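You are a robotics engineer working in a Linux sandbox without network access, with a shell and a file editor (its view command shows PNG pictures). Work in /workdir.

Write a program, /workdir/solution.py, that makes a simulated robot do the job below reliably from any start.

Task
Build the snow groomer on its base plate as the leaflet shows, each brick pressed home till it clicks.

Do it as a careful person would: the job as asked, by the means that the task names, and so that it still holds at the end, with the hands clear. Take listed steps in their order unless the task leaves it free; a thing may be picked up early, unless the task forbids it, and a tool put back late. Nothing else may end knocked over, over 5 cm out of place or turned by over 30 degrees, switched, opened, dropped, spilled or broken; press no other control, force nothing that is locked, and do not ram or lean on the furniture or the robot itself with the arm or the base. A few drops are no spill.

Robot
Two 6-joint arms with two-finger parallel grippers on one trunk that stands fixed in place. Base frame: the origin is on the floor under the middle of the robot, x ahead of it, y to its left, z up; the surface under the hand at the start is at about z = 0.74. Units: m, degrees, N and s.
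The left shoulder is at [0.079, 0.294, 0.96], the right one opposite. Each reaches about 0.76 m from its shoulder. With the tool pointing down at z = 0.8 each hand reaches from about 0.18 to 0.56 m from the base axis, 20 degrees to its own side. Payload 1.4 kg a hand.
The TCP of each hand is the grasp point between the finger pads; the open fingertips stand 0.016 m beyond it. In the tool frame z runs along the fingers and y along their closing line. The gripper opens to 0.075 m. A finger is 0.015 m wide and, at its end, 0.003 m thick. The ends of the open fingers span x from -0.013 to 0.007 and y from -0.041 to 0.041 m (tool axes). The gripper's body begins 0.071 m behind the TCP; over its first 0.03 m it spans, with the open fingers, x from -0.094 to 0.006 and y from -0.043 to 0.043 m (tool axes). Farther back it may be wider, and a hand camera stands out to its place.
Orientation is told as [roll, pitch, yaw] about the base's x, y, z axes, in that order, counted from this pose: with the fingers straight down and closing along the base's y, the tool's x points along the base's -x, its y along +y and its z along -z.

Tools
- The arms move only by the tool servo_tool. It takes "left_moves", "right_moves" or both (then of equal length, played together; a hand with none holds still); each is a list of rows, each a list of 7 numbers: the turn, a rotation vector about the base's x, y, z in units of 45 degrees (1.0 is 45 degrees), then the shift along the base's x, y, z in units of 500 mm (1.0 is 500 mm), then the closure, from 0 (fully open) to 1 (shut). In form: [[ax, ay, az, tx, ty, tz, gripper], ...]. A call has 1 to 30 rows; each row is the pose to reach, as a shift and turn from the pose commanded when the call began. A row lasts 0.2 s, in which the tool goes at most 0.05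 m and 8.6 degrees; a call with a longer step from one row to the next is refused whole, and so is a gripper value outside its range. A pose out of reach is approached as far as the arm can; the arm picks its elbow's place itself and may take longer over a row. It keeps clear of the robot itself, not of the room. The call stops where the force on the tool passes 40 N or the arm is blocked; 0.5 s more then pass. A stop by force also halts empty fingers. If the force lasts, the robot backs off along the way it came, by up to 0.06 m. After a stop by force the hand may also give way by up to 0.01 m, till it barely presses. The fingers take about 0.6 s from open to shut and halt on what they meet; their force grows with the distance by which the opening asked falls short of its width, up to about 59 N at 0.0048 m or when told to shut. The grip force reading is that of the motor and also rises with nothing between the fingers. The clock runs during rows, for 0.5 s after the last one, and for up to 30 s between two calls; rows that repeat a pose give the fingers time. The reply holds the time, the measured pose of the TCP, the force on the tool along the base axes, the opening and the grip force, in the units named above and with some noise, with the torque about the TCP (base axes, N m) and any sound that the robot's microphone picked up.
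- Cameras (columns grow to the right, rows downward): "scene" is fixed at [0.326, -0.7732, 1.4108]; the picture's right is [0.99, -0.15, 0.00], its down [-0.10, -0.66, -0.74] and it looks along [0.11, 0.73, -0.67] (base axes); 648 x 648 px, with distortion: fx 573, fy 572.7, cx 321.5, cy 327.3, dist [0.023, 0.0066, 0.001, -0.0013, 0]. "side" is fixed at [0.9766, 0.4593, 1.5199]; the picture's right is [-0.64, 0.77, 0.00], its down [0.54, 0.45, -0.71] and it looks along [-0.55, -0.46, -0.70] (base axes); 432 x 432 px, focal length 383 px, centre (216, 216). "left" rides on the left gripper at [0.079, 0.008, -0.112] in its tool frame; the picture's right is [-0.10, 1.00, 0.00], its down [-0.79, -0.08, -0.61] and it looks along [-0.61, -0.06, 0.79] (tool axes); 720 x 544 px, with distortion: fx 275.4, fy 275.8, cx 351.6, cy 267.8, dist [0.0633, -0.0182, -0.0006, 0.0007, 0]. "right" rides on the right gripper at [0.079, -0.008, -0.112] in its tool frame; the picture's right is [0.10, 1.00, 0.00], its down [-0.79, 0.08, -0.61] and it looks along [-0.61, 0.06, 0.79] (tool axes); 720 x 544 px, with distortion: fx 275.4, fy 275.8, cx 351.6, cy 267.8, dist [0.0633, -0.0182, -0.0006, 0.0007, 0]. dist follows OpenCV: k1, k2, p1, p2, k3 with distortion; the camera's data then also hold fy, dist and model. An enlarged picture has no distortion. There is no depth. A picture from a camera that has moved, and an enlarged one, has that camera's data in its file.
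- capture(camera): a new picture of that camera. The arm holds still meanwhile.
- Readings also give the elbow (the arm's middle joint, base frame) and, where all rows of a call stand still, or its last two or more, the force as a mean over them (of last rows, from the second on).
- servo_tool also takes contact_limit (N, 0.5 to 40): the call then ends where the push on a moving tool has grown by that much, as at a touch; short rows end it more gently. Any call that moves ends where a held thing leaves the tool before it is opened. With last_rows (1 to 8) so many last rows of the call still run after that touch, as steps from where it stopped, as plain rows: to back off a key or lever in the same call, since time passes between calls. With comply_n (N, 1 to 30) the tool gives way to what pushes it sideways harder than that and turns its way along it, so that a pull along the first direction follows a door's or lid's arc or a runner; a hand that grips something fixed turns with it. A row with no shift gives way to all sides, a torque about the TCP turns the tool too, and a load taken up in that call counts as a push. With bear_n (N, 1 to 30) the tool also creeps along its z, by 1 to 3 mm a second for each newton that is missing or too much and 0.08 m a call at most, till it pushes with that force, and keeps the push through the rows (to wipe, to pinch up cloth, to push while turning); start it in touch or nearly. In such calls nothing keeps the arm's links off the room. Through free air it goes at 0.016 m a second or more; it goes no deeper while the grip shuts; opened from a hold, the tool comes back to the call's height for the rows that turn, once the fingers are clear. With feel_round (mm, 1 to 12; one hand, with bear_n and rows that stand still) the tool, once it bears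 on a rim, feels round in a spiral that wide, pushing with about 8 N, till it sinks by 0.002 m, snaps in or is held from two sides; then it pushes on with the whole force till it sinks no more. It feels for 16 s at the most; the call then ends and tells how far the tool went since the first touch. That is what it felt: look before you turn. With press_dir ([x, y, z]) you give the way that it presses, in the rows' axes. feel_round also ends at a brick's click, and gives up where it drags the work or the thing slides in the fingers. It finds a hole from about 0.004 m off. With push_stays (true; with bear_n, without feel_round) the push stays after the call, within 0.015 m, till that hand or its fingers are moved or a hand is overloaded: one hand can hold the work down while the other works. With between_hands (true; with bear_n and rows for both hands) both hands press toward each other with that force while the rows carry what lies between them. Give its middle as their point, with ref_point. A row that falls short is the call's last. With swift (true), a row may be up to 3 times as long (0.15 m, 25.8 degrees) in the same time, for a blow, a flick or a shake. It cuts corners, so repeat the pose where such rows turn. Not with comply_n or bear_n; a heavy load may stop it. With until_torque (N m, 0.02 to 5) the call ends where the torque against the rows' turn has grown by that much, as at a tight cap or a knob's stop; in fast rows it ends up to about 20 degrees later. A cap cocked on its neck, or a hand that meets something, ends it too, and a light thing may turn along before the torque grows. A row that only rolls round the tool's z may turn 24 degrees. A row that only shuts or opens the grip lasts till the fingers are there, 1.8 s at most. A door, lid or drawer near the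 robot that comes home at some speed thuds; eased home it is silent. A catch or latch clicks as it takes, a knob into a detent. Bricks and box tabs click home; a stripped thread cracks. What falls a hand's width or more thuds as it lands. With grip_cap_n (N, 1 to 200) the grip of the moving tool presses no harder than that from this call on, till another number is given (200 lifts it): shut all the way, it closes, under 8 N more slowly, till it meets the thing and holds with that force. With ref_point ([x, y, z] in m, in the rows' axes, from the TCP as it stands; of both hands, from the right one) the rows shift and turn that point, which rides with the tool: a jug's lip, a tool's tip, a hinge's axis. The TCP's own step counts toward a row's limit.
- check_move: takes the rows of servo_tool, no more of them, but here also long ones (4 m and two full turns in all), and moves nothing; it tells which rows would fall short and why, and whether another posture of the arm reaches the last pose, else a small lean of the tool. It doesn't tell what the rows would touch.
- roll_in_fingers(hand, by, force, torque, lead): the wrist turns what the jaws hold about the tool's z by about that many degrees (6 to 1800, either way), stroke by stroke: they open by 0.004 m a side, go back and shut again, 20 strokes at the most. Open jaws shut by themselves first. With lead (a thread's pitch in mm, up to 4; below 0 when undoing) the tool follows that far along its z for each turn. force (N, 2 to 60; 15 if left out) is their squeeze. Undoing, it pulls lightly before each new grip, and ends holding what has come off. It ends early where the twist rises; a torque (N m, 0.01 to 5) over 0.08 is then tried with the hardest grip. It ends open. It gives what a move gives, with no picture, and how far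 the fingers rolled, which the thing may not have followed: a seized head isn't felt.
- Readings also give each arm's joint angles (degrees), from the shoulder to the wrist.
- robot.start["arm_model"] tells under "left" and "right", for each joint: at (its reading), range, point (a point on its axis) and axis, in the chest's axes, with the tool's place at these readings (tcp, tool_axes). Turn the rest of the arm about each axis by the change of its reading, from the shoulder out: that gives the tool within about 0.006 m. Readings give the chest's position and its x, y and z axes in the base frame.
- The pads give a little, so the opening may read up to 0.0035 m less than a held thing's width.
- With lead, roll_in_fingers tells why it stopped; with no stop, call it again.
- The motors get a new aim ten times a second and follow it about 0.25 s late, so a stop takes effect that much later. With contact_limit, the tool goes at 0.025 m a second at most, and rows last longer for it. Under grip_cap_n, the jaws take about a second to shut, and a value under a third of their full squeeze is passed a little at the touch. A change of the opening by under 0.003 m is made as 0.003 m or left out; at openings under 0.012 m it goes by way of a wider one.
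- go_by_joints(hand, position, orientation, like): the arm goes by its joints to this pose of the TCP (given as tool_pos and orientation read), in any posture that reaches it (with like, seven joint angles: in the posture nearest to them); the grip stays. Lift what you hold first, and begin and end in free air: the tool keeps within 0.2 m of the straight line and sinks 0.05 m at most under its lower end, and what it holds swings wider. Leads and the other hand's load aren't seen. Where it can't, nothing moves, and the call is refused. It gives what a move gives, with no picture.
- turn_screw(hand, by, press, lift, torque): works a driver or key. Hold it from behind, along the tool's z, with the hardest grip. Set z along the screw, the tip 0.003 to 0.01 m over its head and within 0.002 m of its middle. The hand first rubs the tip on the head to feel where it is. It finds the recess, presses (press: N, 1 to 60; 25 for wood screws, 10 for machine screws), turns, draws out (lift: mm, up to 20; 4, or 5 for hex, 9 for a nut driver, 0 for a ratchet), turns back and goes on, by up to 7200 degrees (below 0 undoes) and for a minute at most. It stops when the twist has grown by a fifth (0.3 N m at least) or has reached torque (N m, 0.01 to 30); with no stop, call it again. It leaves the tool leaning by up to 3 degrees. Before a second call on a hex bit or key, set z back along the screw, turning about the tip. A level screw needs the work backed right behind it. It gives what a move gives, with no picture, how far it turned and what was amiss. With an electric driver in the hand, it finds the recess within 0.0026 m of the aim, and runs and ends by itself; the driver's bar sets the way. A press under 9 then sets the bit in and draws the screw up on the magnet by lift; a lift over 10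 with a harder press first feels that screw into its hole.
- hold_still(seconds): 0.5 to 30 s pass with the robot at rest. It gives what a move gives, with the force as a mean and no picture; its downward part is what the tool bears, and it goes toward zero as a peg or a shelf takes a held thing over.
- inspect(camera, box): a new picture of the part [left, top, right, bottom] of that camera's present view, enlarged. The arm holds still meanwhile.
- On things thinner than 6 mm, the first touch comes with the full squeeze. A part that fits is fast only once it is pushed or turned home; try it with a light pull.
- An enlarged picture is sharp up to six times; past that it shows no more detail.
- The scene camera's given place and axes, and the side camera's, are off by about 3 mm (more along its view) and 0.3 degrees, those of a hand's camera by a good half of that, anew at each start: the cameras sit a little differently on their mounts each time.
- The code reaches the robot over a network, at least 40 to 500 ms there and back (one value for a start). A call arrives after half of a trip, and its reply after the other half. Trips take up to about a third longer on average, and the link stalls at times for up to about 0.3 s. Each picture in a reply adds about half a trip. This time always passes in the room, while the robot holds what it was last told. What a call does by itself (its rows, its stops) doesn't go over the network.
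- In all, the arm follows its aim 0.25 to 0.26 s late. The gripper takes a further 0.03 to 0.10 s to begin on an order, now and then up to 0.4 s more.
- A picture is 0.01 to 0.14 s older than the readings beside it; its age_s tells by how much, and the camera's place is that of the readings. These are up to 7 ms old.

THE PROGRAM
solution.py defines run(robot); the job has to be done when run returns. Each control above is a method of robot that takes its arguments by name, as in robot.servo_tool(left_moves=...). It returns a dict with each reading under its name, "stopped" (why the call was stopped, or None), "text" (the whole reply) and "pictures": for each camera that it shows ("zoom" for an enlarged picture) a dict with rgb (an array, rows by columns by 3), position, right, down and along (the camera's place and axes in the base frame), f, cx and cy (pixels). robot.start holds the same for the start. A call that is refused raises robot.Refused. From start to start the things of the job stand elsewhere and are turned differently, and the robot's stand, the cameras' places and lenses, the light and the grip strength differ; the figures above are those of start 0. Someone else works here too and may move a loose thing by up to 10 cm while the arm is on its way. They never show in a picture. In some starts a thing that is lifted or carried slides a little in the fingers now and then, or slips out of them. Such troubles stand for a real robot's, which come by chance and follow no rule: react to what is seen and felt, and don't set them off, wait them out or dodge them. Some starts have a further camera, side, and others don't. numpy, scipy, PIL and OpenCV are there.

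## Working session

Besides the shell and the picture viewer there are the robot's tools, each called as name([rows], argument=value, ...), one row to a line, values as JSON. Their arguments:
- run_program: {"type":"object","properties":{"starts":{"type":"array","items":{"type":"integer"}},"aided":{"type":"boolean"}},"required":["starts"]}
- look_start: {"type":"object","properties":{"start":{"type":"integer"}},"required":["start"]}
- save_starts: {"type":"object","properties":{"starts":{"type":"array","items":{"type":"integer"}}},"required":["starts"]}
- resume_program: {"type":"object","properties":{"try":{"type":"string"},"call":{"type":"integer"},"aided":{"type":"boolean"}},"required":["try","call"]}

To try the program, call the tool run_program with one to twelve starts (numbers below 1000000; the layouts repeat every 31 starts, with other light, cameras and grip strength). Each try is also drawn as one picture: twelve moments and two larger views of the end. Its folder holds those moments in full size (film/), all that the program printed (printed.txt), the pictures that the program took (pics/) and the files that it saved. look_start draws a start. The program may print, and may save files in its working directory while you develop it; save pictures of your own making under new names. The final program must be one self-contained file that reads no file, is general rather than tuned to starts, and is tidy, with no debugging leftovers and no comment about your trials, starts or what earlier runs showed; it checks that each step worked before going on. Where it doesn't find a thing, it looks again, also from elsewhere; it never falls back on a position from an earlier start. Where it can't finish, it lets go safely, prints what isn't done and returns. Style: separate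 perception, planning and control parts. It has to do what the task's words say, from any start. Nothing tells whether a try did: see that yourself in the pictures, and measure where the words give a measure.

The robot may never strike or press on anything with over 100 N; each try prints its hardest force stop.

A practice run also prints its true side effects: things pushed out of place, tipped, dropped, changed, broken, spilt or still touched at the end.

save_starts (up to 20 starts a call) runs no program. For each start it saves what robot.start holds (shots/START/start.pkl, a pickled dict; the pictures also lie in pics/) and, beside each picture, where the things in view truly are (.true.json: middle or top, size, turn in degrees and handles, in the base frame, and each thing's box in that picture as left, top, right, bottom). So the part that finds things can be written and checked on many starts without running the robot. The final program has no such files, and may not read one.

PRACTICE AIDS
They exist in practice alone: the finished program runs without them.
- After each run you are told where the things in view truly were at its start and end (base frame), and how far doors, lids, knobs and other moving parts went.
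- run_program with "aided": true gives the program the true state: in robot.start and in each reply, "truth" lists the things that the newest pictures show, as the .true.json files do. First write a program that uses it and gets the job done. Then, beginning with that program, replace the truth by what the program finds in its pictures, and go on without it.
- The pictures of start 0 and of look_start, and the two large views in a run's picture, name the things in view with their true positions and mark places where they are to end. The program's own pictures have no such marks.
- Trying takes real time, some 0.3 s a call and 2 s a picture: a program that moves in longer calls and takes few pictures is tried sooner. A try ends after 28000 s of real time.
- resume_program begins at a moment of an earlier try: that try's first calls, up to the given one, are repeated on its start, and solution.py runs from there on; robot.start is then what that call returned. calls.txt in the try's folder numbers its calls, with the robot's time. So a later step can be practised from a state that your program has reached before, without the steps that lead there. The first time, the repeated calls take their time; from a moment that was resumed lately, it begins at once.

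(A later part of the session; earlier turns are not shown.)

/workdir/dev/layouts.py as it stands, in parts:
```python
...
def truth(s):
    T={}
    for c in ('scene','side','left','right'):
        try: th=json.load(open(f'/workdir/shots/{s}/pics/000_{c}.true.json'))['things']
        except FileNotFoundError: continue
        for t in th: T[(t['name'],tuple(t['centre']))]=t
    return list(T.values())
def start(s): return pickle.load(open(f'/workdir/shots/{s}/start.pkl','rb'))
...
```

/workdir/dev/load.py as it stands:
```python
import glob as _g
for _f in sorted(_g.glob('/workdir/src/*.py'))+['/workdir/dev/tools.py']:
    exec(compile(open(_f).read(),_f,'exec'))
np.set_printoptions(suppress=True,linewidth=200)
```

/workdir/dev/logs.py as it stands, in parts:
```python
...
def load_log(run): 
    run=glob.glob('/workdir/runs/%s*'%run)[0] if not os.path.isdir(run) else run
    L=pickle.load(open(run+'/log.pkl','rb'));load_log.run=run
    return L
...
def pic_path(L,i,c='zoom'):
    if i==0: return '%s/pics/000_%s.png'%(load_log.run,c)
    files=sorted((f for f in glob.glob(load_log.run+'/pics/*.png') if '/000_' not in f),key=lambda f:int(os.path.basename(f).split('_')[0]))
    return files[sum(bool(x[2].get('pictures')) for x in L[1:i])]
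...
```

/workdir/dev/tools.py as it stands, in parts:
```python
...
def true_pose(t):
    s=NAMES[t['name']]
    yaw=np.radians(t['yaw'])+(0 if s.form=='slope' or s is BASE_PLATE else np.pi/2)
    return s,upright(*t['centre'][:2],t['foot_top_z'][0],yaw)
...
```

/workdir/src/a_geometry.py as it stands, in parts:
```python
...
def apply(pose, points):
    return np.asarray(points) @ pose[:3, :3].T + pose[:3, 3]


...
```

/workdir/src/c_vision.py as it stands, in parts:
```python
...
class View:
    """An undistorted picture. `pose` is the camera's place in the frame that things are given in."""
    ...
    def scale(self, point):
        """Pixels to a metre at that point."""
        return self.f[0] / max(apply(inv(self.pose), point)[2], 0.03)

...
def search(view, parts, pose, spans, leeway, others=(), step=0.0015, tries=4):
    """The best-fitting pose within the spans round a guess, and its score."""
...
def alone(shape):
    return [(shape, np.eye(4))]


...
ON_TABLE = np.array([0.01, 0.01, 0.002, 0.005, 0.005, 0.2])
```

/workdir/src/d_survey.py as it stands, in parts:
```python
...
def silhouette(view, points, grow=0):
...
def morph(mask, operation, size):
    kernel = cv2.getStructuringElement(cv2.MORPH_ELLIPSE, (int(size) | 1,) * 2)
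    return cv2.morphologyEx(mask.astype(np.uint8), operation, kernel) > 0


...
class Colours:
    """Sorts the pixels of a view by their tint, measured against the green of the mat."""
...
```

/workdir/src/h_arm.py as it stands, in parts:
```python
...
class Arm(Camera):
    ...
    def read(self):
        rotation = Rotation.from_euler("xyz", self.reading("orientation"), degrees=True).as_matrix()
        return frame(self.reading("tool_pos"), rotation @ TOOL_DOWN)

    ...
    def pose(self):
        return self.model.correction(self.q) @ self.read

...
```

run_program(starts=[34,43,51,36])

```text
start 34: the program crashed; ended at 470 s after 222 calls; force stops 0; side effects: groomer is still touched; picture: runs/017_start34/film.png
truly, at the start (base frame, m): light blue base plate middle [0.432, -0.115, 0.745], turned 111.0 degrees; yellow two-by-four sloped brick middle [0.612, -0.445, 0.752], turned -164.0 degrees; grey two-by-four brick middle [0.34, 0.2, 0.752], turned -97.0 degrees; black two-by-two sloped brick middle [0.42, -0.413, 0.752], turned 24.0 degrees; black two-by-two sloped brick middle [0.378, -0.336, 0.752], turned 153.0 degrees; black two-by-four brick middle [0.581, -0.1, 0.752], turned -30.0 degrees; black two-by-four brick middle [0.57, 0.118, 0.752], turned 30.0 degrees; red two-by-six brick middle [0.623, 0.234, 0.752], turned -84.0 degrees; yellow one-by-two brick middle [0.39, 0.064, 0.752], turned -9.0 degrees; yellow one-by-two brick middle [0.353, 0.129, 0.752], turned 162.0 degrees; red two-by-six brick middle [0.63, -0.328, 0.752], turned -32.0 degrees; white two-by-four brick middle [0.328, 0.306, 0.752], turned -121.0 degrees; red two-by-four sloped brick middle [0.386, -0.495, 0.752], turned 133.0 degrees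; red two-by-four building plate middle [0.497, -0.573, 0.745], turned -70.0 degrees; orange round brick middle [0.397, 0.265, 0.752], turned 77.0 degrees; grey round brick middle [0.292, -0.086, 0.752], turned 132.0 degrees
truly, at the end (base frame, m): light blue base plate middle [0.286, -0.445, 0.749], turned 179.0 degrees; yellow two-by-four sloped brick middle [0.362, -0.447, 0.777], turned -1.0 degrees; grey two-by-four brick middle [0.205, -0.443, 0.746], turned -91.0 degrees; black two-by-two sloped brick middle [0.266, -0.406, 0.991], turned -27.0 degrees; black two-by-two sloped brick middle [0.314, -0.478, 0.767], turned -1.0 degrees; black two-by-four brick middle [0.581, -0.1, 0.752], turned -30.0 degrees; black two-by-four brick middle [0.57, 0.118, 0.752], turned 30.0 degrees; red two-by-six brick middle [0.623, 0.234, 0.752], turned -84.0 degrees; yellow one-by-two brick middle [0.39, 0.064, 0.752], turned -9.0 degrees; yellow one-by-two brick middle [0.353, 0.129, 0.752], turned 162.0 degrees; red two-by-six brick middle [0.63, -0.328, 0.752], turned -32.0 degrees; white two-by-four brick middle [0.328, 0.306, 0.752], turned -121.0 degrees; red two-by-four sloped brick middle [0.386, -0.495, 0.752], turned 133.0 degrees; red two-by-four building plate middle [0.497, -0.573, 0.745], turned -70.0 degrees; orange round brick middle [0.397, 0.265, 0.752], turned 77.0 degrees; grey round brick middle [0.292, -0.086, 0.752], turned 132.0 degrees
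the base plate isn't where it was
something is in the way of the black 2x2 slope
Traceback (most recent call last):
  File "solution.py", line 2128, in run
    _run(robot)
    ~~~~^^^^^^^
  File "solution.py", line 2084, in run
    Job(robot).run()
    ~~~~~~~~~~~~~~^^
  File "solution.py", line 2077, in run
    self.build()
    ~~~~~~~~~~^^
  File "solution.py", line 2059, in build
    self.set_aside(self.use(next(hand for hand in self.hands if hand.load)))
    ~~~~~~~~~~~~~~^^^^^^^^^^^^^^^^^^^^^^^^^^^^^^^^^^^^^^^^^^^^^^^^^^^^^^^^^^
  File "solution.py", line 2046, in set_aside
    step = self.planner.clear(load.brick, np.zeros((0, 3)), [Hold(0, hand.model, grasp)])
  File "solution.py", line 1420, in clear
    return self.relay(brick, holds or self.holds(brick), self.seatings(seat), keep_out, haste=0.3)
                                                         ~~~~~~~~~~~~~^^^^^^
  File "solution.py", line 1396, in seatings
    poses = self.site @ np.array([place @ grasp.pose for grasp, place, _ in options])
            ~~~~~~~~~~^~~~~~~~~~~~~~~~~~~~~~~~~~~~~~~~~~~~~~~~~~~~~~~~~~~~~~~~~~~~~~~
ValueError: matmul: Input operand 0 does not have enough dimensions (has 0, gufunc core with signature (n?,k),(k,m?)->(n?,m?) requires 1)

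start 43: the program crashed; ended at 557 s after 267 calls; force stops 0; side effects: groomer is still touched; picture: runs/017_start43/film.png
truly, at the start (base frame, m): light blue base plate middle [0.552, -0.203, 0.745], turned 29.0 degrees; yellow two-by-four sloped brick middle [0.392, -0.027, 0.752], turned 98.0 degrees; grey two-by-four brick middle [0.534, 0.192, 0.752], turned 88.0 degrees; black two-by-two sloped brick middle [0.406, -0.435, 0.752], turned -12.0 degrees; black two-by-two sloped brick middle [0.441, -0.365, 0.752], turned -101.0 degrees; black two-by-four brick middle [0.563, -0.407, 0.752], turned 18.0 degrees; black two-by-four brick middle [0.387, 0.055, 0.752], turned -89.0 degrees; red two-by-six brick middle [0.438, 0.245, 0.752], turned -28.0 degrees; yellow one-by-two brick middle [0.304, 0.262, 0.752], turned 129.0 degrees; yellow one-by-two brick middle [0.521, -0.042, 0.752], turned 2.0 degrees; red two-by-six brick middle [0.382, -0.531, 0.752], turned 87.0 degrees; white two-by-four brick middle [0.415, 0.138, 0.752], turned 57.0 degrees; red two-by-four sloped brick middle [0.375, -0.292, 0.752], turned 11.0 degrees; red two-by-four building plate middle [0.504, -0.487, 0.745], turned 3.0 degrees; orange round brick middle [0.326, -0.197, 0.752], turned -93.0 degrees; grey round brick middle [0.454, 0.072, 0.752], turned 8.0 degrees
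truly, at the end (base frame, m): light blue base plate middle [0.308, -0.441, 0.754], turned 179.0 degrees; yellow two-by-four sloped brick middle [0.383, -0.443, 0.785], turned -1.0 degrees; grey two-by-four brick middle [0.228, -0.44, 0.749], turned 89.0 degrees; black two-by-two sloped brick middle [0.287, -0.403, 0.991], turned -25.0 degrees; black two-by-two sloped brick middle [0.336, -0.474, 0.774], turned -1.0 degrees; black two-by-four brick middle [0.563, -0.407, 0.752], turned 18.0 degrees; black two-by-four brick middle [0.387, 0.055, 0.752], turned -89.0 degrees; red two-by-six brick middle [0.34, -0.109, 0.752], turned -164.0 degrees; yellow one-by-two brick middle [0.304, 0.262, 0.752], turned 129.0 degrees; yellow one-by-two brick middle [0.521, -0.042, 0.752], turned 2.0 degrees; red two-by-six brick middle [0.382, -0.532, 0.752], turned 87.0 degrees; white two-by-four brick middle [0.415, 0.138, 0.752], turned 57.0 degrees; red two-by-four sloped brick middle [0.372, -0.293, 0.752], turned 10.0 degrees; red two-by-four building plate middle [0.504, -0.487, 0.745], turned 3.0 degrees; orange round brick middle [0.326, -0.197, 0.752], turned -93.0 degrees; grey round brick middle [0.454, 0.072, 0.752], turned 8.0 degrees
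the grey 2x4 brick isn't where it was
the base plate isn't where it was
something is in the way of the black 2x2 slope
Traceback (most recent call last):
  File "solution.py", line 2128, in run
    _run(robot)
    ~~~~^^^^^^^
  File "solution.py", line 2084, in run
    Job(robot).run()
    ~~~~~~~~~~~~~~^^
  File "solution.py", line 2077, in run
    self.build()
    ~~~~~~~~~~^^
  File "solution.py", line 2059, in build
    self.set_aside(self.use(next(hand for hand in self.hands if hand.load)))
    ~~~~~~~~~~~~~~^^^^^^^^^^^^^^^^^^^^^^^^^^^^^^^^^^^^^^^^^^^^^^^^^^^^^^^^^^
  File "solution.py", line 2046, in set_aside
    step = self.planner.clear(load.brick, np.zeros((0, 3)), [Hold(0, hand.model, grasp)])
  File "solution.py", line 1420, in clear
    return self.relay(brick, holds or self.holds(brick), self.seatings(seat), keep_out, haste=0.3)
                                                         ~~~~~~~~~~~~~^^^^^^
  File "solution.py", line 1396, in seatings
    poses = self.site @ np.array([place @ grasp.pose for grasp, place, _ in options])
            ~~~~~~~~~~^~~~~~~~~~~~~~~~~~~~~~~~~~~~~~~~~~~~~~~~~~~~~~~~~~~~~~~~~~~~~~~
ValueError: matmul: Input operand 0 does not have enough dimensions (has 0, gufunc core with signature (n?,k),(k,m?)->(n?,m?) requires 1)

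start 51: the program ran to its end; ended at 1772 s after 847 calls; force stops 0; side effects: groomer is still touched; picture: runs/017_start51/film.png
truly, at the start (base frame, m): light blue base plate middle [0.477, -0.017, 0.745], turned 90.0 degrees; yellow two-by-four sloped brick middle [0.364, -0.018, 0.752], turned -153.0 degrees; grey two-by-four brick middle [0.493, 0.164, 0.752], turned 88.0 degrees; black two-by-two sloped brick middle [0.543, -0.165, 0.752], turned -91.0 degrees; black two-by-two sloped brick middle [0.61, -0.338, 0.752], turned 178.0 degrees; black two-by-four brick middle [0.44, -0.241, 0.752], turned -176.0 degrees; black two-by-four brick middle [0.594, -0.023, 0.752], turned 31.0 degrees; red two-by-six brick middle [0.602, 0.282, 0.752], turned 23.0 degrees; yellow one-by-two brick middle [0.311, 0.395, 0.752], turned 149.0 degrees; yellow one-by-two brick middle [0.617, 0.13, 0.752], turned 46.0 degrees; red two-by-six brick middle [0.416, -0.418, 0.752], turned -142.0 degrees; white two-by-four brick middle [0.387, 0.176, 0.752], turned -3.0 degrees; red two-by-four sloped brick middle [0.338, -0.307, 0.752], turned -57.0 degrees; red two-by-four building plate middle [0.384, -0.17, 0.745], turned -30.0 degrees; orange round brick middle [0.411, 0.245, 0.752], turned -75.0 degrees; grey round brick middle [0.384, 0.327, 0.752], turned -109.0 degrees
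truly, at the end (base frame, m): light blue base plate middle [0.292, 0.376, 0.946], turned 115.0 degrees; yellow two-by-four sloped brick middle [0.323, 0.302, 0.959], turned -65.0 degrees; grey two-by-four brick middle [0.255, 0.447, 0.958], turned 25.0 degrees; black two-by-two sloped brick middle [0.274, 0.333, 0.951], turned -65.0 degrees; black two-by-two sloped brick middle [0.331, 0.359, 0.966], turned -65.0 degrees; black two-by-four brick middle [0.254, 0.376, 0.951], turned -65.0 degrees; black two-by-four brick middle [0.31, 0.402, 0.966], turned -65.0 degrees; red two-by-six brick middle [0.271, 0.402, 0.977], turned -155.0 degrees; yellow one-by-two brick middle [0.267, 0.338, 0.97], turned 25.0 degrees; yellow one-by-two brick middle [0.323, 0.364, 0.985], turned 25.0 degrees; red two-by-six brick middle [0.285, 0.373, 0.977], turned -155.0 degrees; white two-by-four brick middle [0.387, 0.176, 0.752], turned -3.0 degrees; red two-by-four sloped brick middle [0.338, -0.307, 0.752], turned -57.0 degrees; red two-by-four building plate middle [0.384, -0.17, 0.745], turned -30.0 degrees; orange round brick middle [0.411, 0.245, 0.752], turned -75.0 degrees; grey round brick middle [0.384, 0.327, 0.752], turned -109.0 degrees
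the yellow 2x4 slope isn't where it was
the base plate isn't where it was
something is in the way of the red 2x6 brick
something is in the way of the red 2x6 brick
something is in the way of the red 2x6 brick
something is in the way of the red 2x6 brick
something is in the way of the red 2x6 brick
something is in the way of the red 2x6 brick
something is in the way of the red 2x6 brick
not done: step 6, the red 2x6 brick
not done: step 7, the white 2x4 brick
not done: step 8, the red 2x4 plate
not done: step 8, the red 2x4 slope
not done: step 9, the grey round brick
not done: step 9, the orange round brick

start 36: the program ran to its end; ended at 234 s after 110 calls; force stops 0; side effects: groomer is still touched; picture: runs/017_start36/film.png
truly, at the start (base frame, m): light blue base plate middle [0.489, -0.115, 0.745], turned 94.0 degrees; yellow two-by-four sloped brick middle [0.431, -0.476, 0.752], turned -101.0 degrees; grey two-by-four brick middle [0.339, 0.3, 0.752], turned -15.0 degrees; black two-by-two sloped brick middle [0.709, -0.389, 0.752], turned 18.0 degrees; black two-by-two sloped brick middle [0.474, -0.348, 0.752], turned -5.0 degrees; black two-by-four brick middle [0.66, -0.313, 0.752], turned 117.0 degrees; black two-by-four brick middle [0.436, 0.045, 0.752], turned -96.0 degrees; red two-by-six brick middle [0.421, 0.213, 0.752], turned -127.0 degrees; yellow one-by-two brick middle [0.381, 0.01, 0.752], turned 18.0 degrees; yellow one-by-two brick middle [0.602, 0.057, 0.752], turned 160.0 degrees; red two-by-six brick middle [0.329, -0.411, 0.752], turned 79.0 degrees; white two-by-four brick middle [0.544, 0.325, 0.752], turned 114.0 degrees; red two-by-four sloped brick middle [0.605, -0.508, 0.752], turned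 147.0 degrees; red two-by-four building plate middle [0.392, -0.302, 0.745], turned 24.0 degrees; orange round brick middle [0.357, -0.237, 0.752], turned -121.0 degrees; grey round brick middle [0.486, 0.057, 0.752], turned 63.0 degrees
truly, at the end (base frame, m): light blue base plate middle [0.489, -0.115, 0.745], turned 94.0 degrees; yellow two-by-four sloped brick middle [0.431, -0.476, 0.752], turned -101.0 degrees; grey two-by-four brick middle [0.339, 0.3, 0.752], turned -15.0 degrees; black two-by-two sloped brick middle [0.709, -0.389, 0.752], turned 18.0 degrees; black two-by-two sloped brick middle [0.474, -0.348, 0.752], turned -5.0 degrees; black two-by-four brick middle [0.66, -0.313, 0.752], turned 117.0 degrees; black two-by-four brick middle [0.436, 0.045, 0.752], turned -96.0 degrees; red two-by-six brick middle [0.421, 0.213, 0.752], turned -127.0 degrees; yellow one-by-two brick middle [0.381, 0.01, 0.752], turned 18.0 degrees; yellow one-by-two brick middle [0.602, 0.057, 0.752], turned 160.0 degrees; red two-by-six brick middle [0.329, -0.411, 0.752], turned 79.0 degrees; white two-by-four brick middle [0.258, 0.407, 0.992], turned -154.0 degrees; red two-by-four sloped brick middle [0.605, -0.508, 0.752], turned 147.0 degrees; red two-by-four building plate middle [0.392, -0.302, 0.745], turned 24.0 degrees; orange round brick middle [0.357, -0.237, 0.752], turned -121.0 degrees; grey round brick middle [0.486, 0.057, 0.752], turned 63.0 degrees
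something is in the way of the grey 2x4 brick
something is in the way of the grey 2x4 brick
something is in the way of the grey 2x4 brick
something is in the way of the grey 2x4 brick
something is in the way of the grey 2x4 brick
something is in the way of the grey 2x4 brick
something is in the way of the grey 2x4 brick
something is in the way of the grey 2x4 brick
something is in the way of the grey 2x4 brick
not done: step 2, the grey 2x4 brick
not done: step 2, the yellow 2x4 slope
not done: step 3, the black 2x2 slope
not done: step 3, the black 2x2 slope
not done: step 4, the black 2x4 brick
not done: step 4, the black 2x4 brick
not done: step 5, the yellow 1x2 brick
not done: step 5, the yellow 1x2 brick
not done: step 5, the red 2x6 brick
not done: step 6, the red 2x6 brick
not done: step 7, the white 2x4 brick
not done: step 8, the red 2x4 plate
not done: step 8, the red 2x4 slope
not done: step 9, the grey round brick
not done: step 9, the orange round brick
```

```bash
cd /workdir; for s in 34 43 51 36; do ls -l --time-style=full-iso runs/017_start$s/{solution.py,log.pkl} | cut -c30-70; done; cat > dev/show.sh <<'EOF'
#!/bin/bash
# usage: show.sh RUN_START [from [to]]  -- compact trace
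f=$(ls -d /workdir/runs/$1*)/trace.txt
awk -F'[][]' -v a=${2:-0} -v b=${3:-99999} '$2+0>=a && $2+0<=b' $f | grep -v "${SKIP:-held 0.[6-9]\|model 0.[6-9]\|near 0.[6-9]}" | sed "s/  */ /g; s/~ {'bear_n': 25, 'feel_round': [0-9]*}/~/; s/the \(left\|right\) tool went since the first touch/went/; s/ | off/ off/; s/ sc / s /" | cut -c1-${W:-130}
EOF
chmod +x dev/show.sh; dev/show.sh 017_start34 50
```

```text
57 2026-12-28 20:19:57.716430544 +0000 ru
58 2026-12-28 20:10:19.578857481 +0000 ru
36 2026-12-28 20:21:45.931282555 +0000 ru
58 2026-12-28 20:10:19.930401059 +0000 ru
877 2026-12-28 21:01:31.410987045 +0000 r
758 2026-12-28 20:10:20.226040911 +0000 r
84 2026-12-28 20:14:48.414934694 +0000 ru
58 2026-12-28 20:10:20.293304659 +0000 ru
[53] found yellow 1x2 0.75/-0.4, orange round 0.68/-0.2, white 2x4 0.72/0.5, white 2x4 0.72/-0.0, yellow 1x2 0.76/-0.5, red 2x6 0.
[53] CAL right [1.1, 0.0, 0.2, -2.7, 0.0, -2.1, 0.6, 0.1, 0.9] [-1.0, 0.6, -1.0, -0.4, 2.2, 1.1] tips True table 0.7369
[53] CAL left [-1.5, 0.8, 0.3, -0.6, -0.7, -3.7, 0.1, 0.1, 1.3] [1.4, -1.3, -5.6, -1.7, 0.2, 0.9] tips True table 0.7369
[53] STEP BUILD grey 2x4 brick left 0/32 cost 0.2 from [0.342 0.211] to [-0.08 0. ] t=107
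[59] shut 30.7 1.4 0.0 0.6 0.1 0.3 -0.2
[63] E -1.8 -1.4 27.1 -0.2 0.9 1.0 off 2.76 s 0.68 0.84 F 1.8 -1.0 -0.4
[65] E -1.1 -0.6 7.6 0.2 0.1 0.0 off 1.30 s 0.75 0.84 F -3.1 1.6 0.4
[66] ~ it sank and bears again, or is held from two sides went: [0.0026, -0.0043, -0.0041] heard: click
[66] bear 25 8 F -1.8 1.8 3.0 T 0.03 -0.15 0.02 dt 16.6 
[70] DONE clicks 1 q [41. 62. 49. 68. 90. 64.]
[70] STEP relay yellow 2x4 slope right 30/64 cost 4.9 from [ 0.622 -0.445] to [ 0.55 -0.45] t=161
[77] shut 62.6 -0.2 0.0 -0.3 0.1 -0.2 -0.0
[86] STEP BUILD yellow 2x4 slope right 0/64 cost 0.7 from [ 0.55 -0.449] to [0.08 0. ] t=192
[93] shut 62.6 -0.0 -0.0 1.6 -0.1 -0.2 0.4
[98] E -3.4 -0.2 23.9 0.2 0.4 -0.1 off 3.45 s 0.80 0.87 F -2.1 -0.4 0.9
[100] E -2.0 -1.2 8.7 0.3 -0.2 -0.0 off 2.30 s 0.83 0.72 F -0.2 -0.7 1.0
[102] E -1.9 -1.1 7.6 0.2 -0.1 -0.0 off 2.23 s 0.83 0.72 F -0.8 0.2 0.6
[104] E -0.9 0.5 7.4 0.0 -0.1 -0.1 off 1.10 s 0.83 0.68 F -3.8 0.3 1.1
[105] ~ went: [-0.002, 0.0054, -0.0029]
[105] bear 25 5 F 2.6 -0.4 12.3 T -0.18 0.06 0.05 dt 17.9 
[106] model 0.45 -8.5 1.9 -0.8 -1.3 1.0 -1.3
[106] E -0.1 0.1 1.6 0.5 -1.3 0.2 off 0.18 s 0.83 0.45 F 2.6 -0.4 12.3
[107] ~ {'bear_n': 30} heard: click
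[107] bear 30 F -2.5 -4.8 28.6 T -0.25 -0.63 -0.12 dt 3.7 turn 0.0 0.0
[111] DONE clicks 1 q [10. 43. 86. 54. 90. 83.]
[111] STEP BUILD black 2x2 slope right 0/32 cost 0.2 from [ 0.388 -0.338] to [ 0.032 -0.032] t=247
[117] shut 30.7 -0.6 -0.2 -0.3 -0.4 0.1 -0.1
[122] held 0.59 -0.5 -0.0 -1.2 0.0 -0.1 -0.0
[122] E -1.1 -2.8 19.6 0.0 -0.3 -0.5 off 2.95 s 0.59 0.84 F -1.1 -1.3 0.7
[124] held 0.56 0.6 -0.0 0.9 -0.1 -0.6 0.1
[124] E -0.9 -1.2 7.4 0.0 -0.8 -0.2 off 1.52 s 0.56 0.86 F 0.2 -0.3 1.4
[126] E -1.8 -1.7 5.6 -0.3 -0.5 0.5 off 2.52 s 0.55 0.86 F 2.0 0.3 -0.4
[128] E -0.7 -0.9 5.8 -0.0 -0.1 0.2 off 1.20 s 0.55 0.86 F -0.3 -1.6 -0.7
[129] ~ it sank and bears again, or is held from two sides went: [0.0001, 0.0006, -0.0028] heard: click
[129] bear 25 12 F -0.2 0.3 2.0 T -0.03 0.08 0.0 dt 10.1 
[133] DONE clicks 1 q [ 28. 37. 96. 50. 89. -79.]
[133] STEP BUILD black 2x2 slope right 0/32 cost 0.2 from [ 0.431 -0.415] to [0.032 0.032] t=288
[139] shut 30.7 0.1 -0.1 -0.3 -0.2 0.0 0.3
[143] E 2.0 -1.7 24.0 0.4 -0.2 -0.0 off 2.67 s 0.74 0.81 F -0.5 -0.2 1.0
[145] E -1.5 -1.6 7.0 -0.3 -0.0 -0.0 off 2.23 s 0.70 0.83 F -3.7 -0.9 1.1
[147] E -1.5 -1.8 4.4 -0.3 -0.1 -0.0 off 2.38 s 0.72 0.82 F 2.4 1.3 -0.4
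[149] E -1.5 -1.0 4.9 -0.1 -0.1 0.1 off 1.83 s 0.72 0.82 F -0.4 0.4 -2.0
[151] E -1.2 -0.8 5.3 0.2 -0.1 0.1 off 1.49 s 0.73 0.83 F 0.3 0.2 -0.3
[152] ~ went: [-0.0108, 0.0026, -0.0036]
[152] bear 25 8 F -1.3 -3.2 10.7 T 0.14 0.14 -0.01 dt 18.4 
[153] model 0.28 6.5 4.8 -0.9 -3.9 -1.7 -1.4
[153] MISHAP the base plate isn't where it was
[156] model 0.11 11.1 1.8 0.2 1.3 1.4 -5.6
[156] model 0.13 -28.9 1.5 1.8 -3.4 2.1 -5.6
[160] model 0.13 -1.3 -8.7 -4.7 0.2 -0.8 0.4
[160] model 0.07 3.1 9.2 -6.2 1.8 0.1 0.8
[170] model 0.25 -12.3 -1.3 0.9 -0.7 -0.6 -0.4
[170] model 0.24 9.8 1.1 -0.1 0.6 0.9 -0.8
[195] model 0.21 5.0 -1.0 -2.7 -0.8 0.6 1.5
[195] model 0.18 3.2 1.2 -2.5 1.0 -0.3 1.9
[200] model 0.28 -3.4 -1.0 -5.1 0.6 -0.6 -0.3
[200] model 0.25 -1.8 1.2 -3.2 1.0 0.1 -0.4
[213] MISHAP something is in the way of the black 2x2 slope
[216] model 0.17 -2.8 -4.7 -6.8 -1.6 1.2 -2.9
[216] model 0.15 1.1 -10.9 -2.5 -3.2 -3.0 -2.6
[222] model 0.55 -9.5 -10.0 10.7 -0.1 0.3 0.2
[222] found | missing 0
[222] Traceback (most recent call last):
[222] END cpu 95
```

```bash
cd /workdir; for s in 43 51; do dev/show.sh 017_start$s 50 | awk '/ E /{e=$0} /STEP|MISHAP|TAMP|END/{print substr($0,1,75); e=""} /went:/{print "     " e; print; n=1; next} /bear/{print; next} / E /{if(n){print; n=0}} /~/{print}' | cut -c1-125 | head -120; done
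```

```text
[52] STEP drag right 0/25t cost 3.5 from [ 0.543 -0.2 ] to [ 0.49 -0.21] t=
[65] STEP relay red 2x6 brick left 0/32 cost 5.7 from [0.424 0.248] to [ 0.
[82] STEP relay grey 2x4 brick left 0/32 cost 4.4 from [0.41 0.256] to [0.3
[85] MISHAP the grey 2x4 brick isn't where it was
[90] STEP relay grey 2x4 brick left 10/32 cost 4.5 from [0.521 0.197] to [0
[105] STEP BUILD grey 2x4 brick right 0/32 cost 0.2 from [0.471 0.01 ] to [
     [122] E 0.6 0.2 6.2 0.1 0.1 0.1 off 0.71 s 0.76 0.85 F -6.4 -2.4 0.4
[123] ~ went: [-0.0028, -0.0011, -0.0036]
[123] bear 25 8 F -2.0 -2.6 7.3 T 0.19 -0.03 -0.01 dt 17.8 
[124] E -0.0 0.0 0.5 0.1 1.8 0.0 off 0.06 s 0.74 0.85 F -2.0 -2.6 7.3
[125] bear 30 F 1.2 -0.8 28.8 T -0.14 0.17 0.05 dt 3.4 turn 0.0 0.0
[126] ~ {'bear_n': 30} heard: click
[126] bear 30 F 1.9 -0.3 29.4 T -0.17 -0.31 0.05 dt 3.0 turn -0.6 1.0
[130] STEP BUILD yellow 2x4 slope right 0/64 cost 0.7 from [ 0.384 -0.026] 
     [143] E -0.4 -0.8 7.6 -0.1 -0.4 -0.4 off 0.90 s 0.84 0.81 F 0.8 -0.4 0.9
[144] ~ went: [-0.0019, 0.0051, -0.0027]
[144] bear 25 5 F -4.2 -1.6 8.5 T -0.04 -0.11 -0.03 dt 17.7 
[145] E 0.1 -0.1 0.6 0.1 -0.3 -0.1 off 0.13 s 0.83 0.78 F -4.2 -1.6 8.5
[146] ~ {'bear_n': 30} heard: click
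[146] bear 30 F -3.2 -6.0 29.2 T -0.18 0.29 -0.01 dt 3.4 turn 0.0 0.0
[150] STEP BUILD black 2x2 slope right 0/32 cost 0.2 from [ 0.434 -0.365] t
     [162] E 0.1 -0.3 7.8 0.6 -0.2 0.5 off 0.37 s 0.77 0.85 F 1.1 0.7 0.7
[163] ~ it sank and bears again, or is held from two sides went: [0.0002, 0.0001, -0.0029] heard: click
[163] bear 25 12 F 2.2 -0.2 4.1 T -0.03 0.05 0.01 dt 5.4 
[167] STEP BUILD black 2x2 slope right 0/32 cost 0.2 from [ 0.399 -0.435] t
[177] E 0.3 0.0 21.6 -0.1 -0.6 0.4 off 0.38 s 0.72 0.80 F -2.8 0.0 0.8
     [179] E -0.4 -1.1 7.1 0.3 -0.3 0.2 off 1.23 s 0.75 0.80 F 0.2 -0.3 0.2
[180] ~ went: [-0.0009, 0.0039, -0.0001]
[180] bear 25 8 F -4.1 -2.1 8.4 T -0.01 -0.04 -0.04 dt 17.7 
[181] E 1.0 -1.4 3.6 0.3 -0.4 -0.6 off 1.72 s 0.72 0.81 F -4.1 -2.1 8.4
     [184] E 0.4 -0.9 5.3 0.2 -0.4 -0.5 off 1.00 s 0.76 0.81 F -1.9 0.1 -0.5
[185] ~ went: [-0.0065, 0.0047, -0.004]
[185] bear 25 5 F -0.1 -4.6 18.9 T 0.18 0.22 0.03 dt 18.9 
[186] E -15.7 -0.0 -0.0 0.6 -0.5 -0.1 off 15.72 s 0.79 0.70 F -0.1 -4.6 18.9
     [191] E 0.4 -0.0 0.0 -1.2 0.1 -0.1 off 0.43 s 0.79 0.79 F 3.0 1.0 -1.5
[192] ~ went: [-0.0045, 0.0032, 0.0006]
[192] bear 25 12 F -1.3 -3.2 8.6 T -0.03 -0.05 -0.01 dt 17.7 
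[193] E -0.9 -0.6 2.1 5.2 1.5 1.1 off 1.31 s 0.76 0.41 F -1.3 -3.2 8.6
[196] MISHAP the base plate isn't where it was
[256] MISHAP something is in the way of the black 2x2 slope
[267] END cpu 107
[50] STEP relay yellow 2x4 slope right 0/64 cost 4.4 from [ 0.368 -0.021] t
[53] MISHAP the yellow 2x4 slope isn't where it was
[56] STEP relay yellow 2x4 slope left 0/64 cost 4.5 from [0.331 0.056] to [
[72] STEP drag right 10/25t cost 3.6 from [ 0.486 -0.02 ] to [ 0.39 -0.01] 
[86] STEP BUILD grey 2x4 brick left 0/32 cost 0.2 from [0.502 0.165] to [-0
     [101] E -0.3 0.6 6.4 0.1 -0.0 -0.2 off 0.68 s 0.73 0.84 F -2.5 1.7 0.7
[102] ~ it sank and bears again, or is held from two sides went: [-0.0022, 0.001, -0.0042] heard: click
[102] bear 25 8 F 3.0 -2.1 3.8 T 0.15 0.11 -0.01 dt 7.4 
[106] STEP BUILD yellow 2x4 slope left 10/64 cost 1.3 from [0.49 0.328] to 
[117] E -1.0 -3.4 24.8 0.7 0.5 0.5 off 3.72 s 0.78 0.85 F -0.1 0.3 -0.2
     [121] E 0.7 -0.8 6.3 -0.1 -0.2 -0.4 off 1.17 s 0.80 0.85 F -2.1 3.2 -0.2
[122] ~ went: [-0.0022, -0.0017, 0.0014]
[122] bear 25 5 F 3.9 -4.4 10.2 T 0.12 0.18 0.03 dt 17.9 
[123] E 2.2 -1.5 6.0 2.8 -2.7 -0.0 off 2.63 s 0.79 0.83 F 3.9 -4.4 10.2
     [132] E 0.5 -1.7 9.4 -0.2 -0.2 -0.2 off 1.80 s 0.80 0.85 F -3.0 3.2 0.3
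[133] ~ went: [-0.0035, -0.0016, 0.0007]
[133] bear 25 12 F 4.0 -4.7 11.4 T -0.02 0.12 0.05 dt 18.1 
[134] E 0.2 -1.9 5.5 2.9 -3.0 -0.2 off 1.89 s 0.80 0.84 F 4.0 -4.7 11.4
     [141] E -0.4 -0.3 11.3 0.1 -0.2 0.4 off 0.60 s 0.79 0.84 F -2.2 3.7 0.6
[142] ~ went: [0.0006, -0.002, -0.004]
[142] bear 25 8 F -6.1 2.6 9.9 T -0.04 -0.15 -0.02 dt 18.1 
[143] E 0.2 0.1 0.4 -0.2 -1.4 0.0 off 0.25 s 0.81 0.86 F -6.1 2.6 9.9
[144] bear 30 F -5.6 1.6 28.3 T 0.03 -0.51 -0.03 dt 3.5 turn 0.0 0.0
[145] ~ {'bear_n': 30} heard: click, pop
[145] bear 30 F 1.5 0.5 31.4 T 0.05 1.02 -0.14 dt 3.0 turn -0.0 -2.7
[146] ~ {} heard: click
[149] STEP BUILD black 2x2 slope right 0/32 cost 0.7 from [ 0.548 -0.166] t
     [162] E 0.6 -1.1 9.0 0.4 0.1 -0.2 off 1.26 s 0.47 0.78 F -0.2 1.5 1.3
[163] ~ it sank and bears again, or is held from two sides went: [-0.0004, -0.0007, -0.0041] heard: click
[163] bear 25 5 F -1.5 -1.2 2.8 T -0.08 0.01 0.0 dt 12.0 
[167] STEP BUILD black 2x2 slope right 20/32 cost 2.5 from [ 0.618 -0.338] 
[179] E -3.8 -0.7 25.8 1.0 -0.3 -1.4 off 4.04 s 0.62 0.74 F -1.2 0.4 1.3
     [181] E 0.1 -1.0 7.3 0.3 -0.9 0.2 off 1.03 s 0.65 0.69 F -0.8 -1.4 0.0
[182] ~ it sank and bears again, or is held from two sides went: [0.0007, 0.0003, -0.0042] heard: click
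[182] bear 25 12 F 2.9 0.2 4.1 T -0.02 0.04 -0.01 dt 7.2 
[186] STEP BUILD black 2x4 brick right 0/32 cost 0.2 from [ 0.447 -0.243] t
[196] E -0.3 4.3 39.3 0.6 -0.7 -1.0 off 4.54 s 0.64 0.75 F -2.6 -3.3 0.3
     [204] E -0.1 0.2 5.1 0.1 -0.4 -0.2 off 0.31 s 0.50 0.71 F 2.0 2.6 -1.7
[205] ~ went: [-0.0013, 0.0078, -0.0027]
[205] bear 25 8 F -3.8 1.4 11.6 T 0.04 -0.24 0.07 dt 18.2 
[206] E 0.2 0.0 0.3 -0.7 0.3 -0.2 off 0.24 s 0.49 0.72 F -3.8 1.4 11.6
[207] bear 30 F -4.8 1.1 29.6 T 0.39 -0.23 0.1 dt 3.5 turn 0.0 0.0
[208] ~ {'bear_n': 30} heard: click
[208] bear 30 F -2.0 3.6 30.5 T 0.01 0.23 0.03 dt 3.0 turn 1.6 -1.5
[212] STEP relay black 2x4 brick right 35/32 cost 4.2 from [ 0.6 -0.022] to
[229] STEP BUILD black 2x4 brick right 0/32 cost 0.2 from [ 0.53 -0.09] to 
     [250] E 0.3 -1.9 7.2 -0.1 -0.1 0.2 off 1.97 s 0.53 0.66 F 3.5 3.5 -0.6
[251] ~ went: [-0.0011, 0.0002, 0.0003]
[251] bear 25 5 F -1.1 -3.9 8.0 T 0.2 -0.09 0.01 dt 18.0 
[252] E 1.3 -2.4 4.4 0.8 2.5 0.3 off 2.82 s 0.51 0.67 F -1.1 -3.9 8.0
     [261] E 1.4 0.1 8.4 0.2 -0.2 0.2 off 1.52 s 0.56 0.66 F 0.1 0.5 -0.5
[262] ~ went: [0.0007, -0.0025, -0.0042]
[262] bear 25 12 F 0.9 2.7 21.6 T 0.44 0.03 0.01 dt 18.6 
[263] E -0.0 0.1 0.2 0.3 0.5 -0.1 off 0.13 s 0.49 0.66 F 0.9 2.7 21.6
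[264] ~ {'bear_n': 30} heard: click
[264] bear 30 F 1.1 2.7 29.3 T 0.46 0.12 0.08 dt 3.5 turn 0.0 0.0
[268] STEP BUILD yellow 1x2 brick left 0/32 cost 0.0 from [0.323 0.397] to 
     [288] E 0.8 -0.1 8.3 -0.1 -0.1 -0.4 off 0.89 s 0.77 0.74 F -2.7 2.7 1.0
[289] ~ it sank and bears again, or is held from two sides went: [0.001, 0.0021, -0.0043] heard: click
[289] bear 25 8 F 0.5 -3.3 4.0 T 0.01 -0.04 -0.04 dt 7.7 
[293] STEP relay yellow 1x2 brick left 30/32 cost 4.0 from [0.627 0.13 ] to
[308] STEP BUILD yellow 1x2 brick right 0/32 cost 0.0 from [ 0.531 -0.07 ] 
[320] E 1.5 -2.2 25.3 0.5 -0.3 0.3 off 2.68 s 0.62 0.73 F 2.0 1.2 0.5
     [328] E 0.4 -2.3 6.2 -0.1 -0.0 0.0 off 2.29 s 0.61 0.68 F 4.1 4.2 -0.8
[329] ~ went: [0.0058, -0.0011, -0.004]
[329] bear 25 5 F -2.3 1.3 17.3 T 0.2 -0.16 -0.02 dt 18.7 
[330] E 0.1 -0.0 0.5 -1.1 -0.1 0.0 off 0.11 s 0.62 0.68 F -2.3 1.3 17.3
[331] ~ {'bear_n': 30} heard: click
[331] bear 30 F -5.0 2.4 29.9 T 0.26 -0.44 0.03 dt 3.5 turn 0.0 0.0
[335] STEP BUILD red 2x6 brick right 0/32 cost 0.8 from [ 0.424 -0.42 ] to 
     [351] E -0.8 -0.8 5.1 -0.2 -0.1 -0.2 off 1.24 s 0.69 0.66 F 1.9 1.0 -0.7
[352] ~ it sank and bears again, or is held from two sides went: [-0.0082, -0.0018, -0.0035] heard: pop, click
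[352] bear 25 12 F 3.2 3.5 3.2 T -0.14 0.15 0.04 dt 18.8 
[356] STEP relay red 2x6 brick left 20/32 cost 5.4 from [0.614 0.282] to [0
[372] STEP BUILD red 2x6 brick left 0/25t cost 2.0 from [0.57 0.29] to [-0.
[385] E 4.1 -11.3 40.2 -0.6 0.2 0.5 off 12.18 s 0.77 0.74 F 0.7 0.0 0.3
     [393] E 0.1 -0.5 8.8 -0.1 0.0 0.0 off 0.51 s 0.79 0.75 F -2.8 2.2 -0.1
[394] ~ went: [0.0019, 0.0062, -0.0027]
[394] bear 25 8 F -3.4 0.1 9.0 T -0.01 -0.21 -0.07 dt 18.4 
[395] E 16.0 0.1 0.5 0.1 1.6 0.0 off 16.02 s 0.81 0.35 F -3.4 0.1 9.0
[398] MISHAP the base plate isn't where it was
[460] ~ {} heard: click
[462] MISHAP something is in the way of the red 2x6 brick
[526] MISHAP something is in the way of the red 2x6 brick
[590] MISHAP something is in the way of the red 2x6 brick
[654] MISHAP something is in the way of the red 2x6 brick
[718] MISHAP something is in the way of the red 2x6 brick
[782] MISHAP something is in the way of the red 2x6 brick
[846] MISHAP something is in the way of the red 2x6 brick
[847] END cpu 342
```

```bash
cd /workdir; W=420 SKIP=xx dev/show.sh 017_start36 0 82 | grep -v "model 0.[7-9]"; grep -h "found" runs/017_start{34,43,51}/trace.txt | grep -o "white 2x4 [0-9.]*/[-0-9.]*\|^\[[0-9]*\]" | tr '\n' ' ' | cut -c1-900
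```

```text
[27] found red 2x4 plate 0.75/-0.2, orange round 0.71/-0.3, black 2x2 slope 0.55/-1.6, red 2x6 0.81/-0.7, yellow 2x4 slope 0.75/-0.4, yellow 1x2 0.79/-0.7, white 2x4 0.72/-1.6, black 2x2 slope 0.70/-1.6, red 2x4 slope 0.79/-0.2 | missing 6
[54] found red 2x6 0.80/-1.1, white 2x4 0.71/0.1, white 2x4 0.64/0.0, grey round 0.55/-0.7, yellow 1x2 0.74/-0.8, white 2x4 0.77/-1.5 | missing 0
[54] CAL right [-0.5, 0.0, -0.1, -1.5, 2.4, 4.1, 0.4, 0.1, 0.4] [0.7, -1.2, 0.5, -1.4, 1.0, 0.9] tips False table 0.7396
[54] CAL left [1.1, -0.7, 0.9, -5.1, 0.2, -0.3, 0.9, -1.4, 0.3] [1.8, -1.9, 2.5, -2.1, -1.4, -0.7] tips True table 0.7396
[54] STEP relay grey 2x4 brick left 10/32 cost 3.9 from [0.562 0.317] to [0.35 0.11] t=126
[56] near 0.78 2.9 -3.3 -4.2 0.4 0.6 0.1
[58] near 0.76 0.7 -1.1 -0.1 -0.0 -0.0 -0.1
[60] near 0.77 0.3 -0.6 -0.0 0.0 -0.0 -0.1
[62] shut 30.7 -1.0 0.1 -0.1 0.2 -0.1 0.1
[64] held 0.72 0.3 0.6 -0.4 0.0 -0.2 0.1
[69] MISHAP something is in the way of the grey 2x4 brick
[74] MISHAP something is in the way of the grey 2x4 brick
[79] MISHAP something is in the way of the grey 2x4 brick
[26] white 2x4 0.72/-1.5 [53] white 2x4 0.72/0.5 white 2x4 0.72/-0.0 white 2x4 0.72/-1.5 [222] [25] white 2x4 0.75/-1.3 [52] white 2x4 0.68/0.1 white 2x4 0.59/-0.5 white 2x4 0.66/-0.0 white 2x4 0.68/-1.3 [90] [267] [25] white 2x4 0.66/-0.4 white 2x4 0.68/-1.4 [50] white 2x4 0.80/0.4 white 2x4 0.70/-0.3 [56] 
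```

```bash
cd /workdir; cat > /tmp/a.py <<'EOF'
exec(open('/workdir/dev/load.py').read());exec(open('/workdir/dev/logs.py').read())
L=load_log('017_start36')
for i in range(63,76):
    r=L[i][2]
    if L[i][0]=='servo_tool': print(i,{k:v for k,v in L[i][1].items() if 'moves' not in k and k!='press_dir'},len(L[i][1]['left_moves']),r['time_s'],r['left_tool_pos'],r['left_contact_force'])
print([(i,L[i][0]) for i in range(44,58)])
ims=[cv2.imread(pic_path(L,i,list(L[i][2]['pictures'])[0])) for i in range(48,58) if L[i][2].get('pictures')]
ims=[cv2.resize(im,(540,408)) for im in ims][:6];ims+=[ims[0]*0]*(6-len(ims))
cv2.imwrite('/tmp/m.png',np.vstack([np.hstack(ims[:3]),np.hstack(ims[3:])]))
EOF
python3 /tmp/a.py
```

```text
63 {} 2 157.5 [0.5466, 0.3238, 0.783] [-1.8, 0.1, -0.5]
65 {} 16 162.4 [0.3393, 0.1237, 0.7966] [0.0, -0.5, 0.6]
67 {} 1 164.0 [0.3393, 0.1238, 0.7799] [-0.1, 0.6, 0.9]
68 {'bear_n': 3} 10 166.8 [0.3388, 0.1239, 0.7716] [-0.2, 0.5, 1.7]
69 {} 2 168.1 [0.3374, 0.1236, 0.798] [0.3, 0.2, -2.4]
70 {} 5 170.1 [0.3396, 0.1249, 0.7945] [-0.8, 0.1, 0.7]
72 {} 1 171.6 [0.3391, 0.1242, 0.7817] [0.3, 0.1, 1.3]
73 {'bear_n': 3} 10 174.4 [0.3387, 0.124, 0.7728] [0.0, 0.7, 1.2]
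74 {} 2 175.6 [0.3386, 0.1238, 0.7997] [1.0, -0.9, -2.4]
75 {} 5 177.5 [0.3395, 0.1242, 0.794] [-1.0, 1.1, 0.5]
[(44, 'capture'), (45, 'inspect'), (46, 'servo_tool'), (47, 'capture'), (48, 'inspect'), (49, 'servo_tool'), (50, 'capture'), (51, 'inspect'), (52, 'inspect'), (53, 'inspect'), (54, 'inspect'), (55, 'servo_tool'), (56, 'inspect'), (57, 'servo_tool')]
```

View /tmp/m.png

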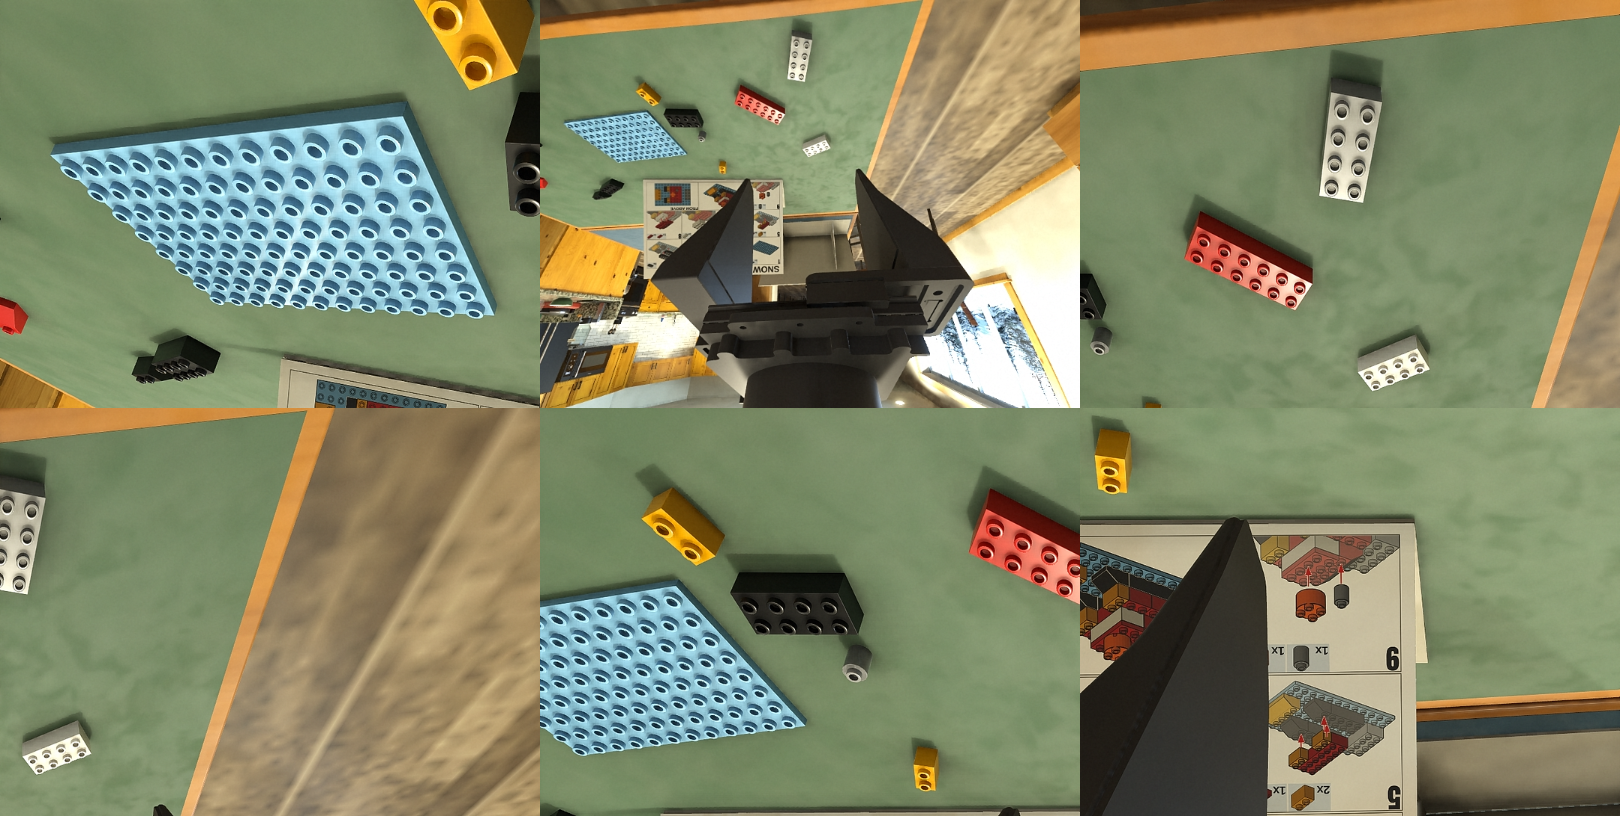

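```bash
cd /workdir
cat > /tmp/a.py <<'EOF'
exec(open('/workdir/dev/load.py').read());exec(open('/workdir/dev/layouts.py').read().split("if __name__")[0])
def top_shade(view,col,shape,pose):
    top=apply(pose,shape.corners[shape.corners[:,2]>.01]*[.9,.95,1])
    m=silhouette(view,top)&col.open;whole=silhouette(view,apply(pose,shape.outline))
    if m.sum()<25 or m.sum()<.9*silhouette(view,top).sum(): return None
    ring=morph(whole,cv2.MORPH_DILATE,.04*view.scale(pose[:3,3]))&col.mat
    if ring.sum()<20: return None
    lin=np.log(view.rgb.astype(float)+1)
    return np.percentile(lin[m],60,axis=0)-np.percentile(lin[ring],70,axis=0),np.percentile(view.rgb[m].mean(1),60)
for s in range(31):
    d=start(s);T=truth(s);out=[]
    for c in('scene','side','left','right'):
        if c not in d['pictures']: continue
        v=View(d['pictures'][c]);col=Colours(v,.74);row=[]
        seen={t['name'] for t in json.load(open(f'/workdir/shots/{s}/pics/000_{c}.true.json'))['things']}
        for n in('grey two-by-four brick','white two-by-four brick'):
            t=[t for t in T if t['name']==n][0];shape,P=true_pose(t)
            r=None
            if n in seen:
                v.leeway=np.array([.02,.02,.01,.02,.02,.1])
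                P,sc=search(v,alone(shape),P,[.012,.012,0,0,0,.08],ON_TABLE,step=.002)
                r=top_shade(v,col,shape,P) if sc>.3 else None
            row.append('   --    ' if r is None else '%4.2f/%3d'%(r[0].mean(),r[1]))
        out.append(c[:2]+' '+' '.join(row))
    print('%2d'%s,' | '.join(out))
EOF
python3 /tmp/a.py
```

```text
 0 sc    --        --     | si 0.39/170 0.77/246 | le    --     0.69/222 | ri    --     0.59/221
 1 sc    --     0.70/240 | si 0.25/143 0.71/235 | le 0.40/173 0.56/210 | ri    --        --    
 2 sc    --     0.83/205 | si    --     0.92/171 | le 0.26/136    --     | ri    --     0.80/210
 3 sc 0.40/116 0.79/195 | si    --        --     | le 0.29/122 0.71/206 | ri    --        --    
 4 sc    --     0.74/217 | si    --     0.85/194 | le    --     0.73/204 | ri    --        --    
 5 sc 0.30/110 0.82/199 | si    --     0.78/205 | le 0.27/119    --     | ri    --        --    
 6 sc    --     0.72/180 | si    --     0.79/219 | le 0.59/194    --     | ri    --        --    
 7 sc    --     0.87/195 | si    --        --     | le    --     0.84/177 | ri    --        --    
 8 sc    --        --     | si    --     0.92/228 | le 0.28/146 0.80/219 | ri    --        --    
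 9 sc 0.35/135    --     | si    --     0.85/227 | le 0.41/145 0.78/218 | ri    --     0.85/197
10 sc    --     0.89/222 | si    --        --     | le 0.46/144    --     | ri    --     0.80/187
11 sc 0.36/146 0.75/211 | si    --     0.82/227 | le 0.24/141    --     | ri    --        --    
12 sc 0.30/128 0.83/207 | si 0.42/139 0.89/216 | le    --        --     | ri 0.15/145 0.77/235
13 sc    --        --     | si    --     0.80/230 | le    --     0.76/239 | ri    --        --    
14 sc 0.40/132 0.86/193 | si    --     0.86/216 | le    --     0.85/204 | ri    --        --    
15 sc    --        --     | si    --     0.89/236 | le 0.24/104 0.72/174 | ri    --        --    
16 sc    --     0.59/251 | si    --     0.76/229 | le    --        --     | ri    --        --    
17 sc 0.28/134 0.86/224 | si 0.41/162 0.90/232 | le    --        --     | ri    --     0.80/236
18 sc 0.37/143 0.79/211 | si 0.53/154    --     | le    --     0.83/205 | ri    --        --    
19 sc 0.38/151 0.77/224 | si    --        --     | le    --        --     | ri    --        --    
20 sc 0.38/178 0.73/249 | si 0.35/148 0.78/221 | le    --     0.72/240 | ri    --     0.69/244
21 sc    --     0.78/193 | si 0.42/149 0.95/234 | le    --        --     | ri    --     0.84/221
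22 sc 0.31/120 0.89/208 | si    --        --     | le    --        --     | ri    --        --    
23 sc 0.29/122 0.88/211 | si    --     0.95/206 | le 0.33/114    --     | ri    --        --    
24 sc 0.42/143 0.85/229 | si    --     0.85/229 | le    --        --     | ri    --        --    
25 sc 0.38/149 0.79/226 | si    --     0.78/238 | le 0.21/163 0.65/252 | ri    --        --    
26 sc 0.42/149 0.84/229 | si    --        --     | le    --     0.79/206 | ri 0.18/133 0.82/230
27 sc    --     0.69/241 | si    --        --     | le    --        --     | ri    --        --    
28 sc 0.32/114 0.82/204 | si    --     0.84/199 | le    --     0.76/219 | ri    --        --    
29 sc    --        --     | si    --        --     | le    --        --     | ri    --        --    
30 sc 0.32/137 0.83/218 | si    --        --     | le    --        --     | ri    --        --    
```

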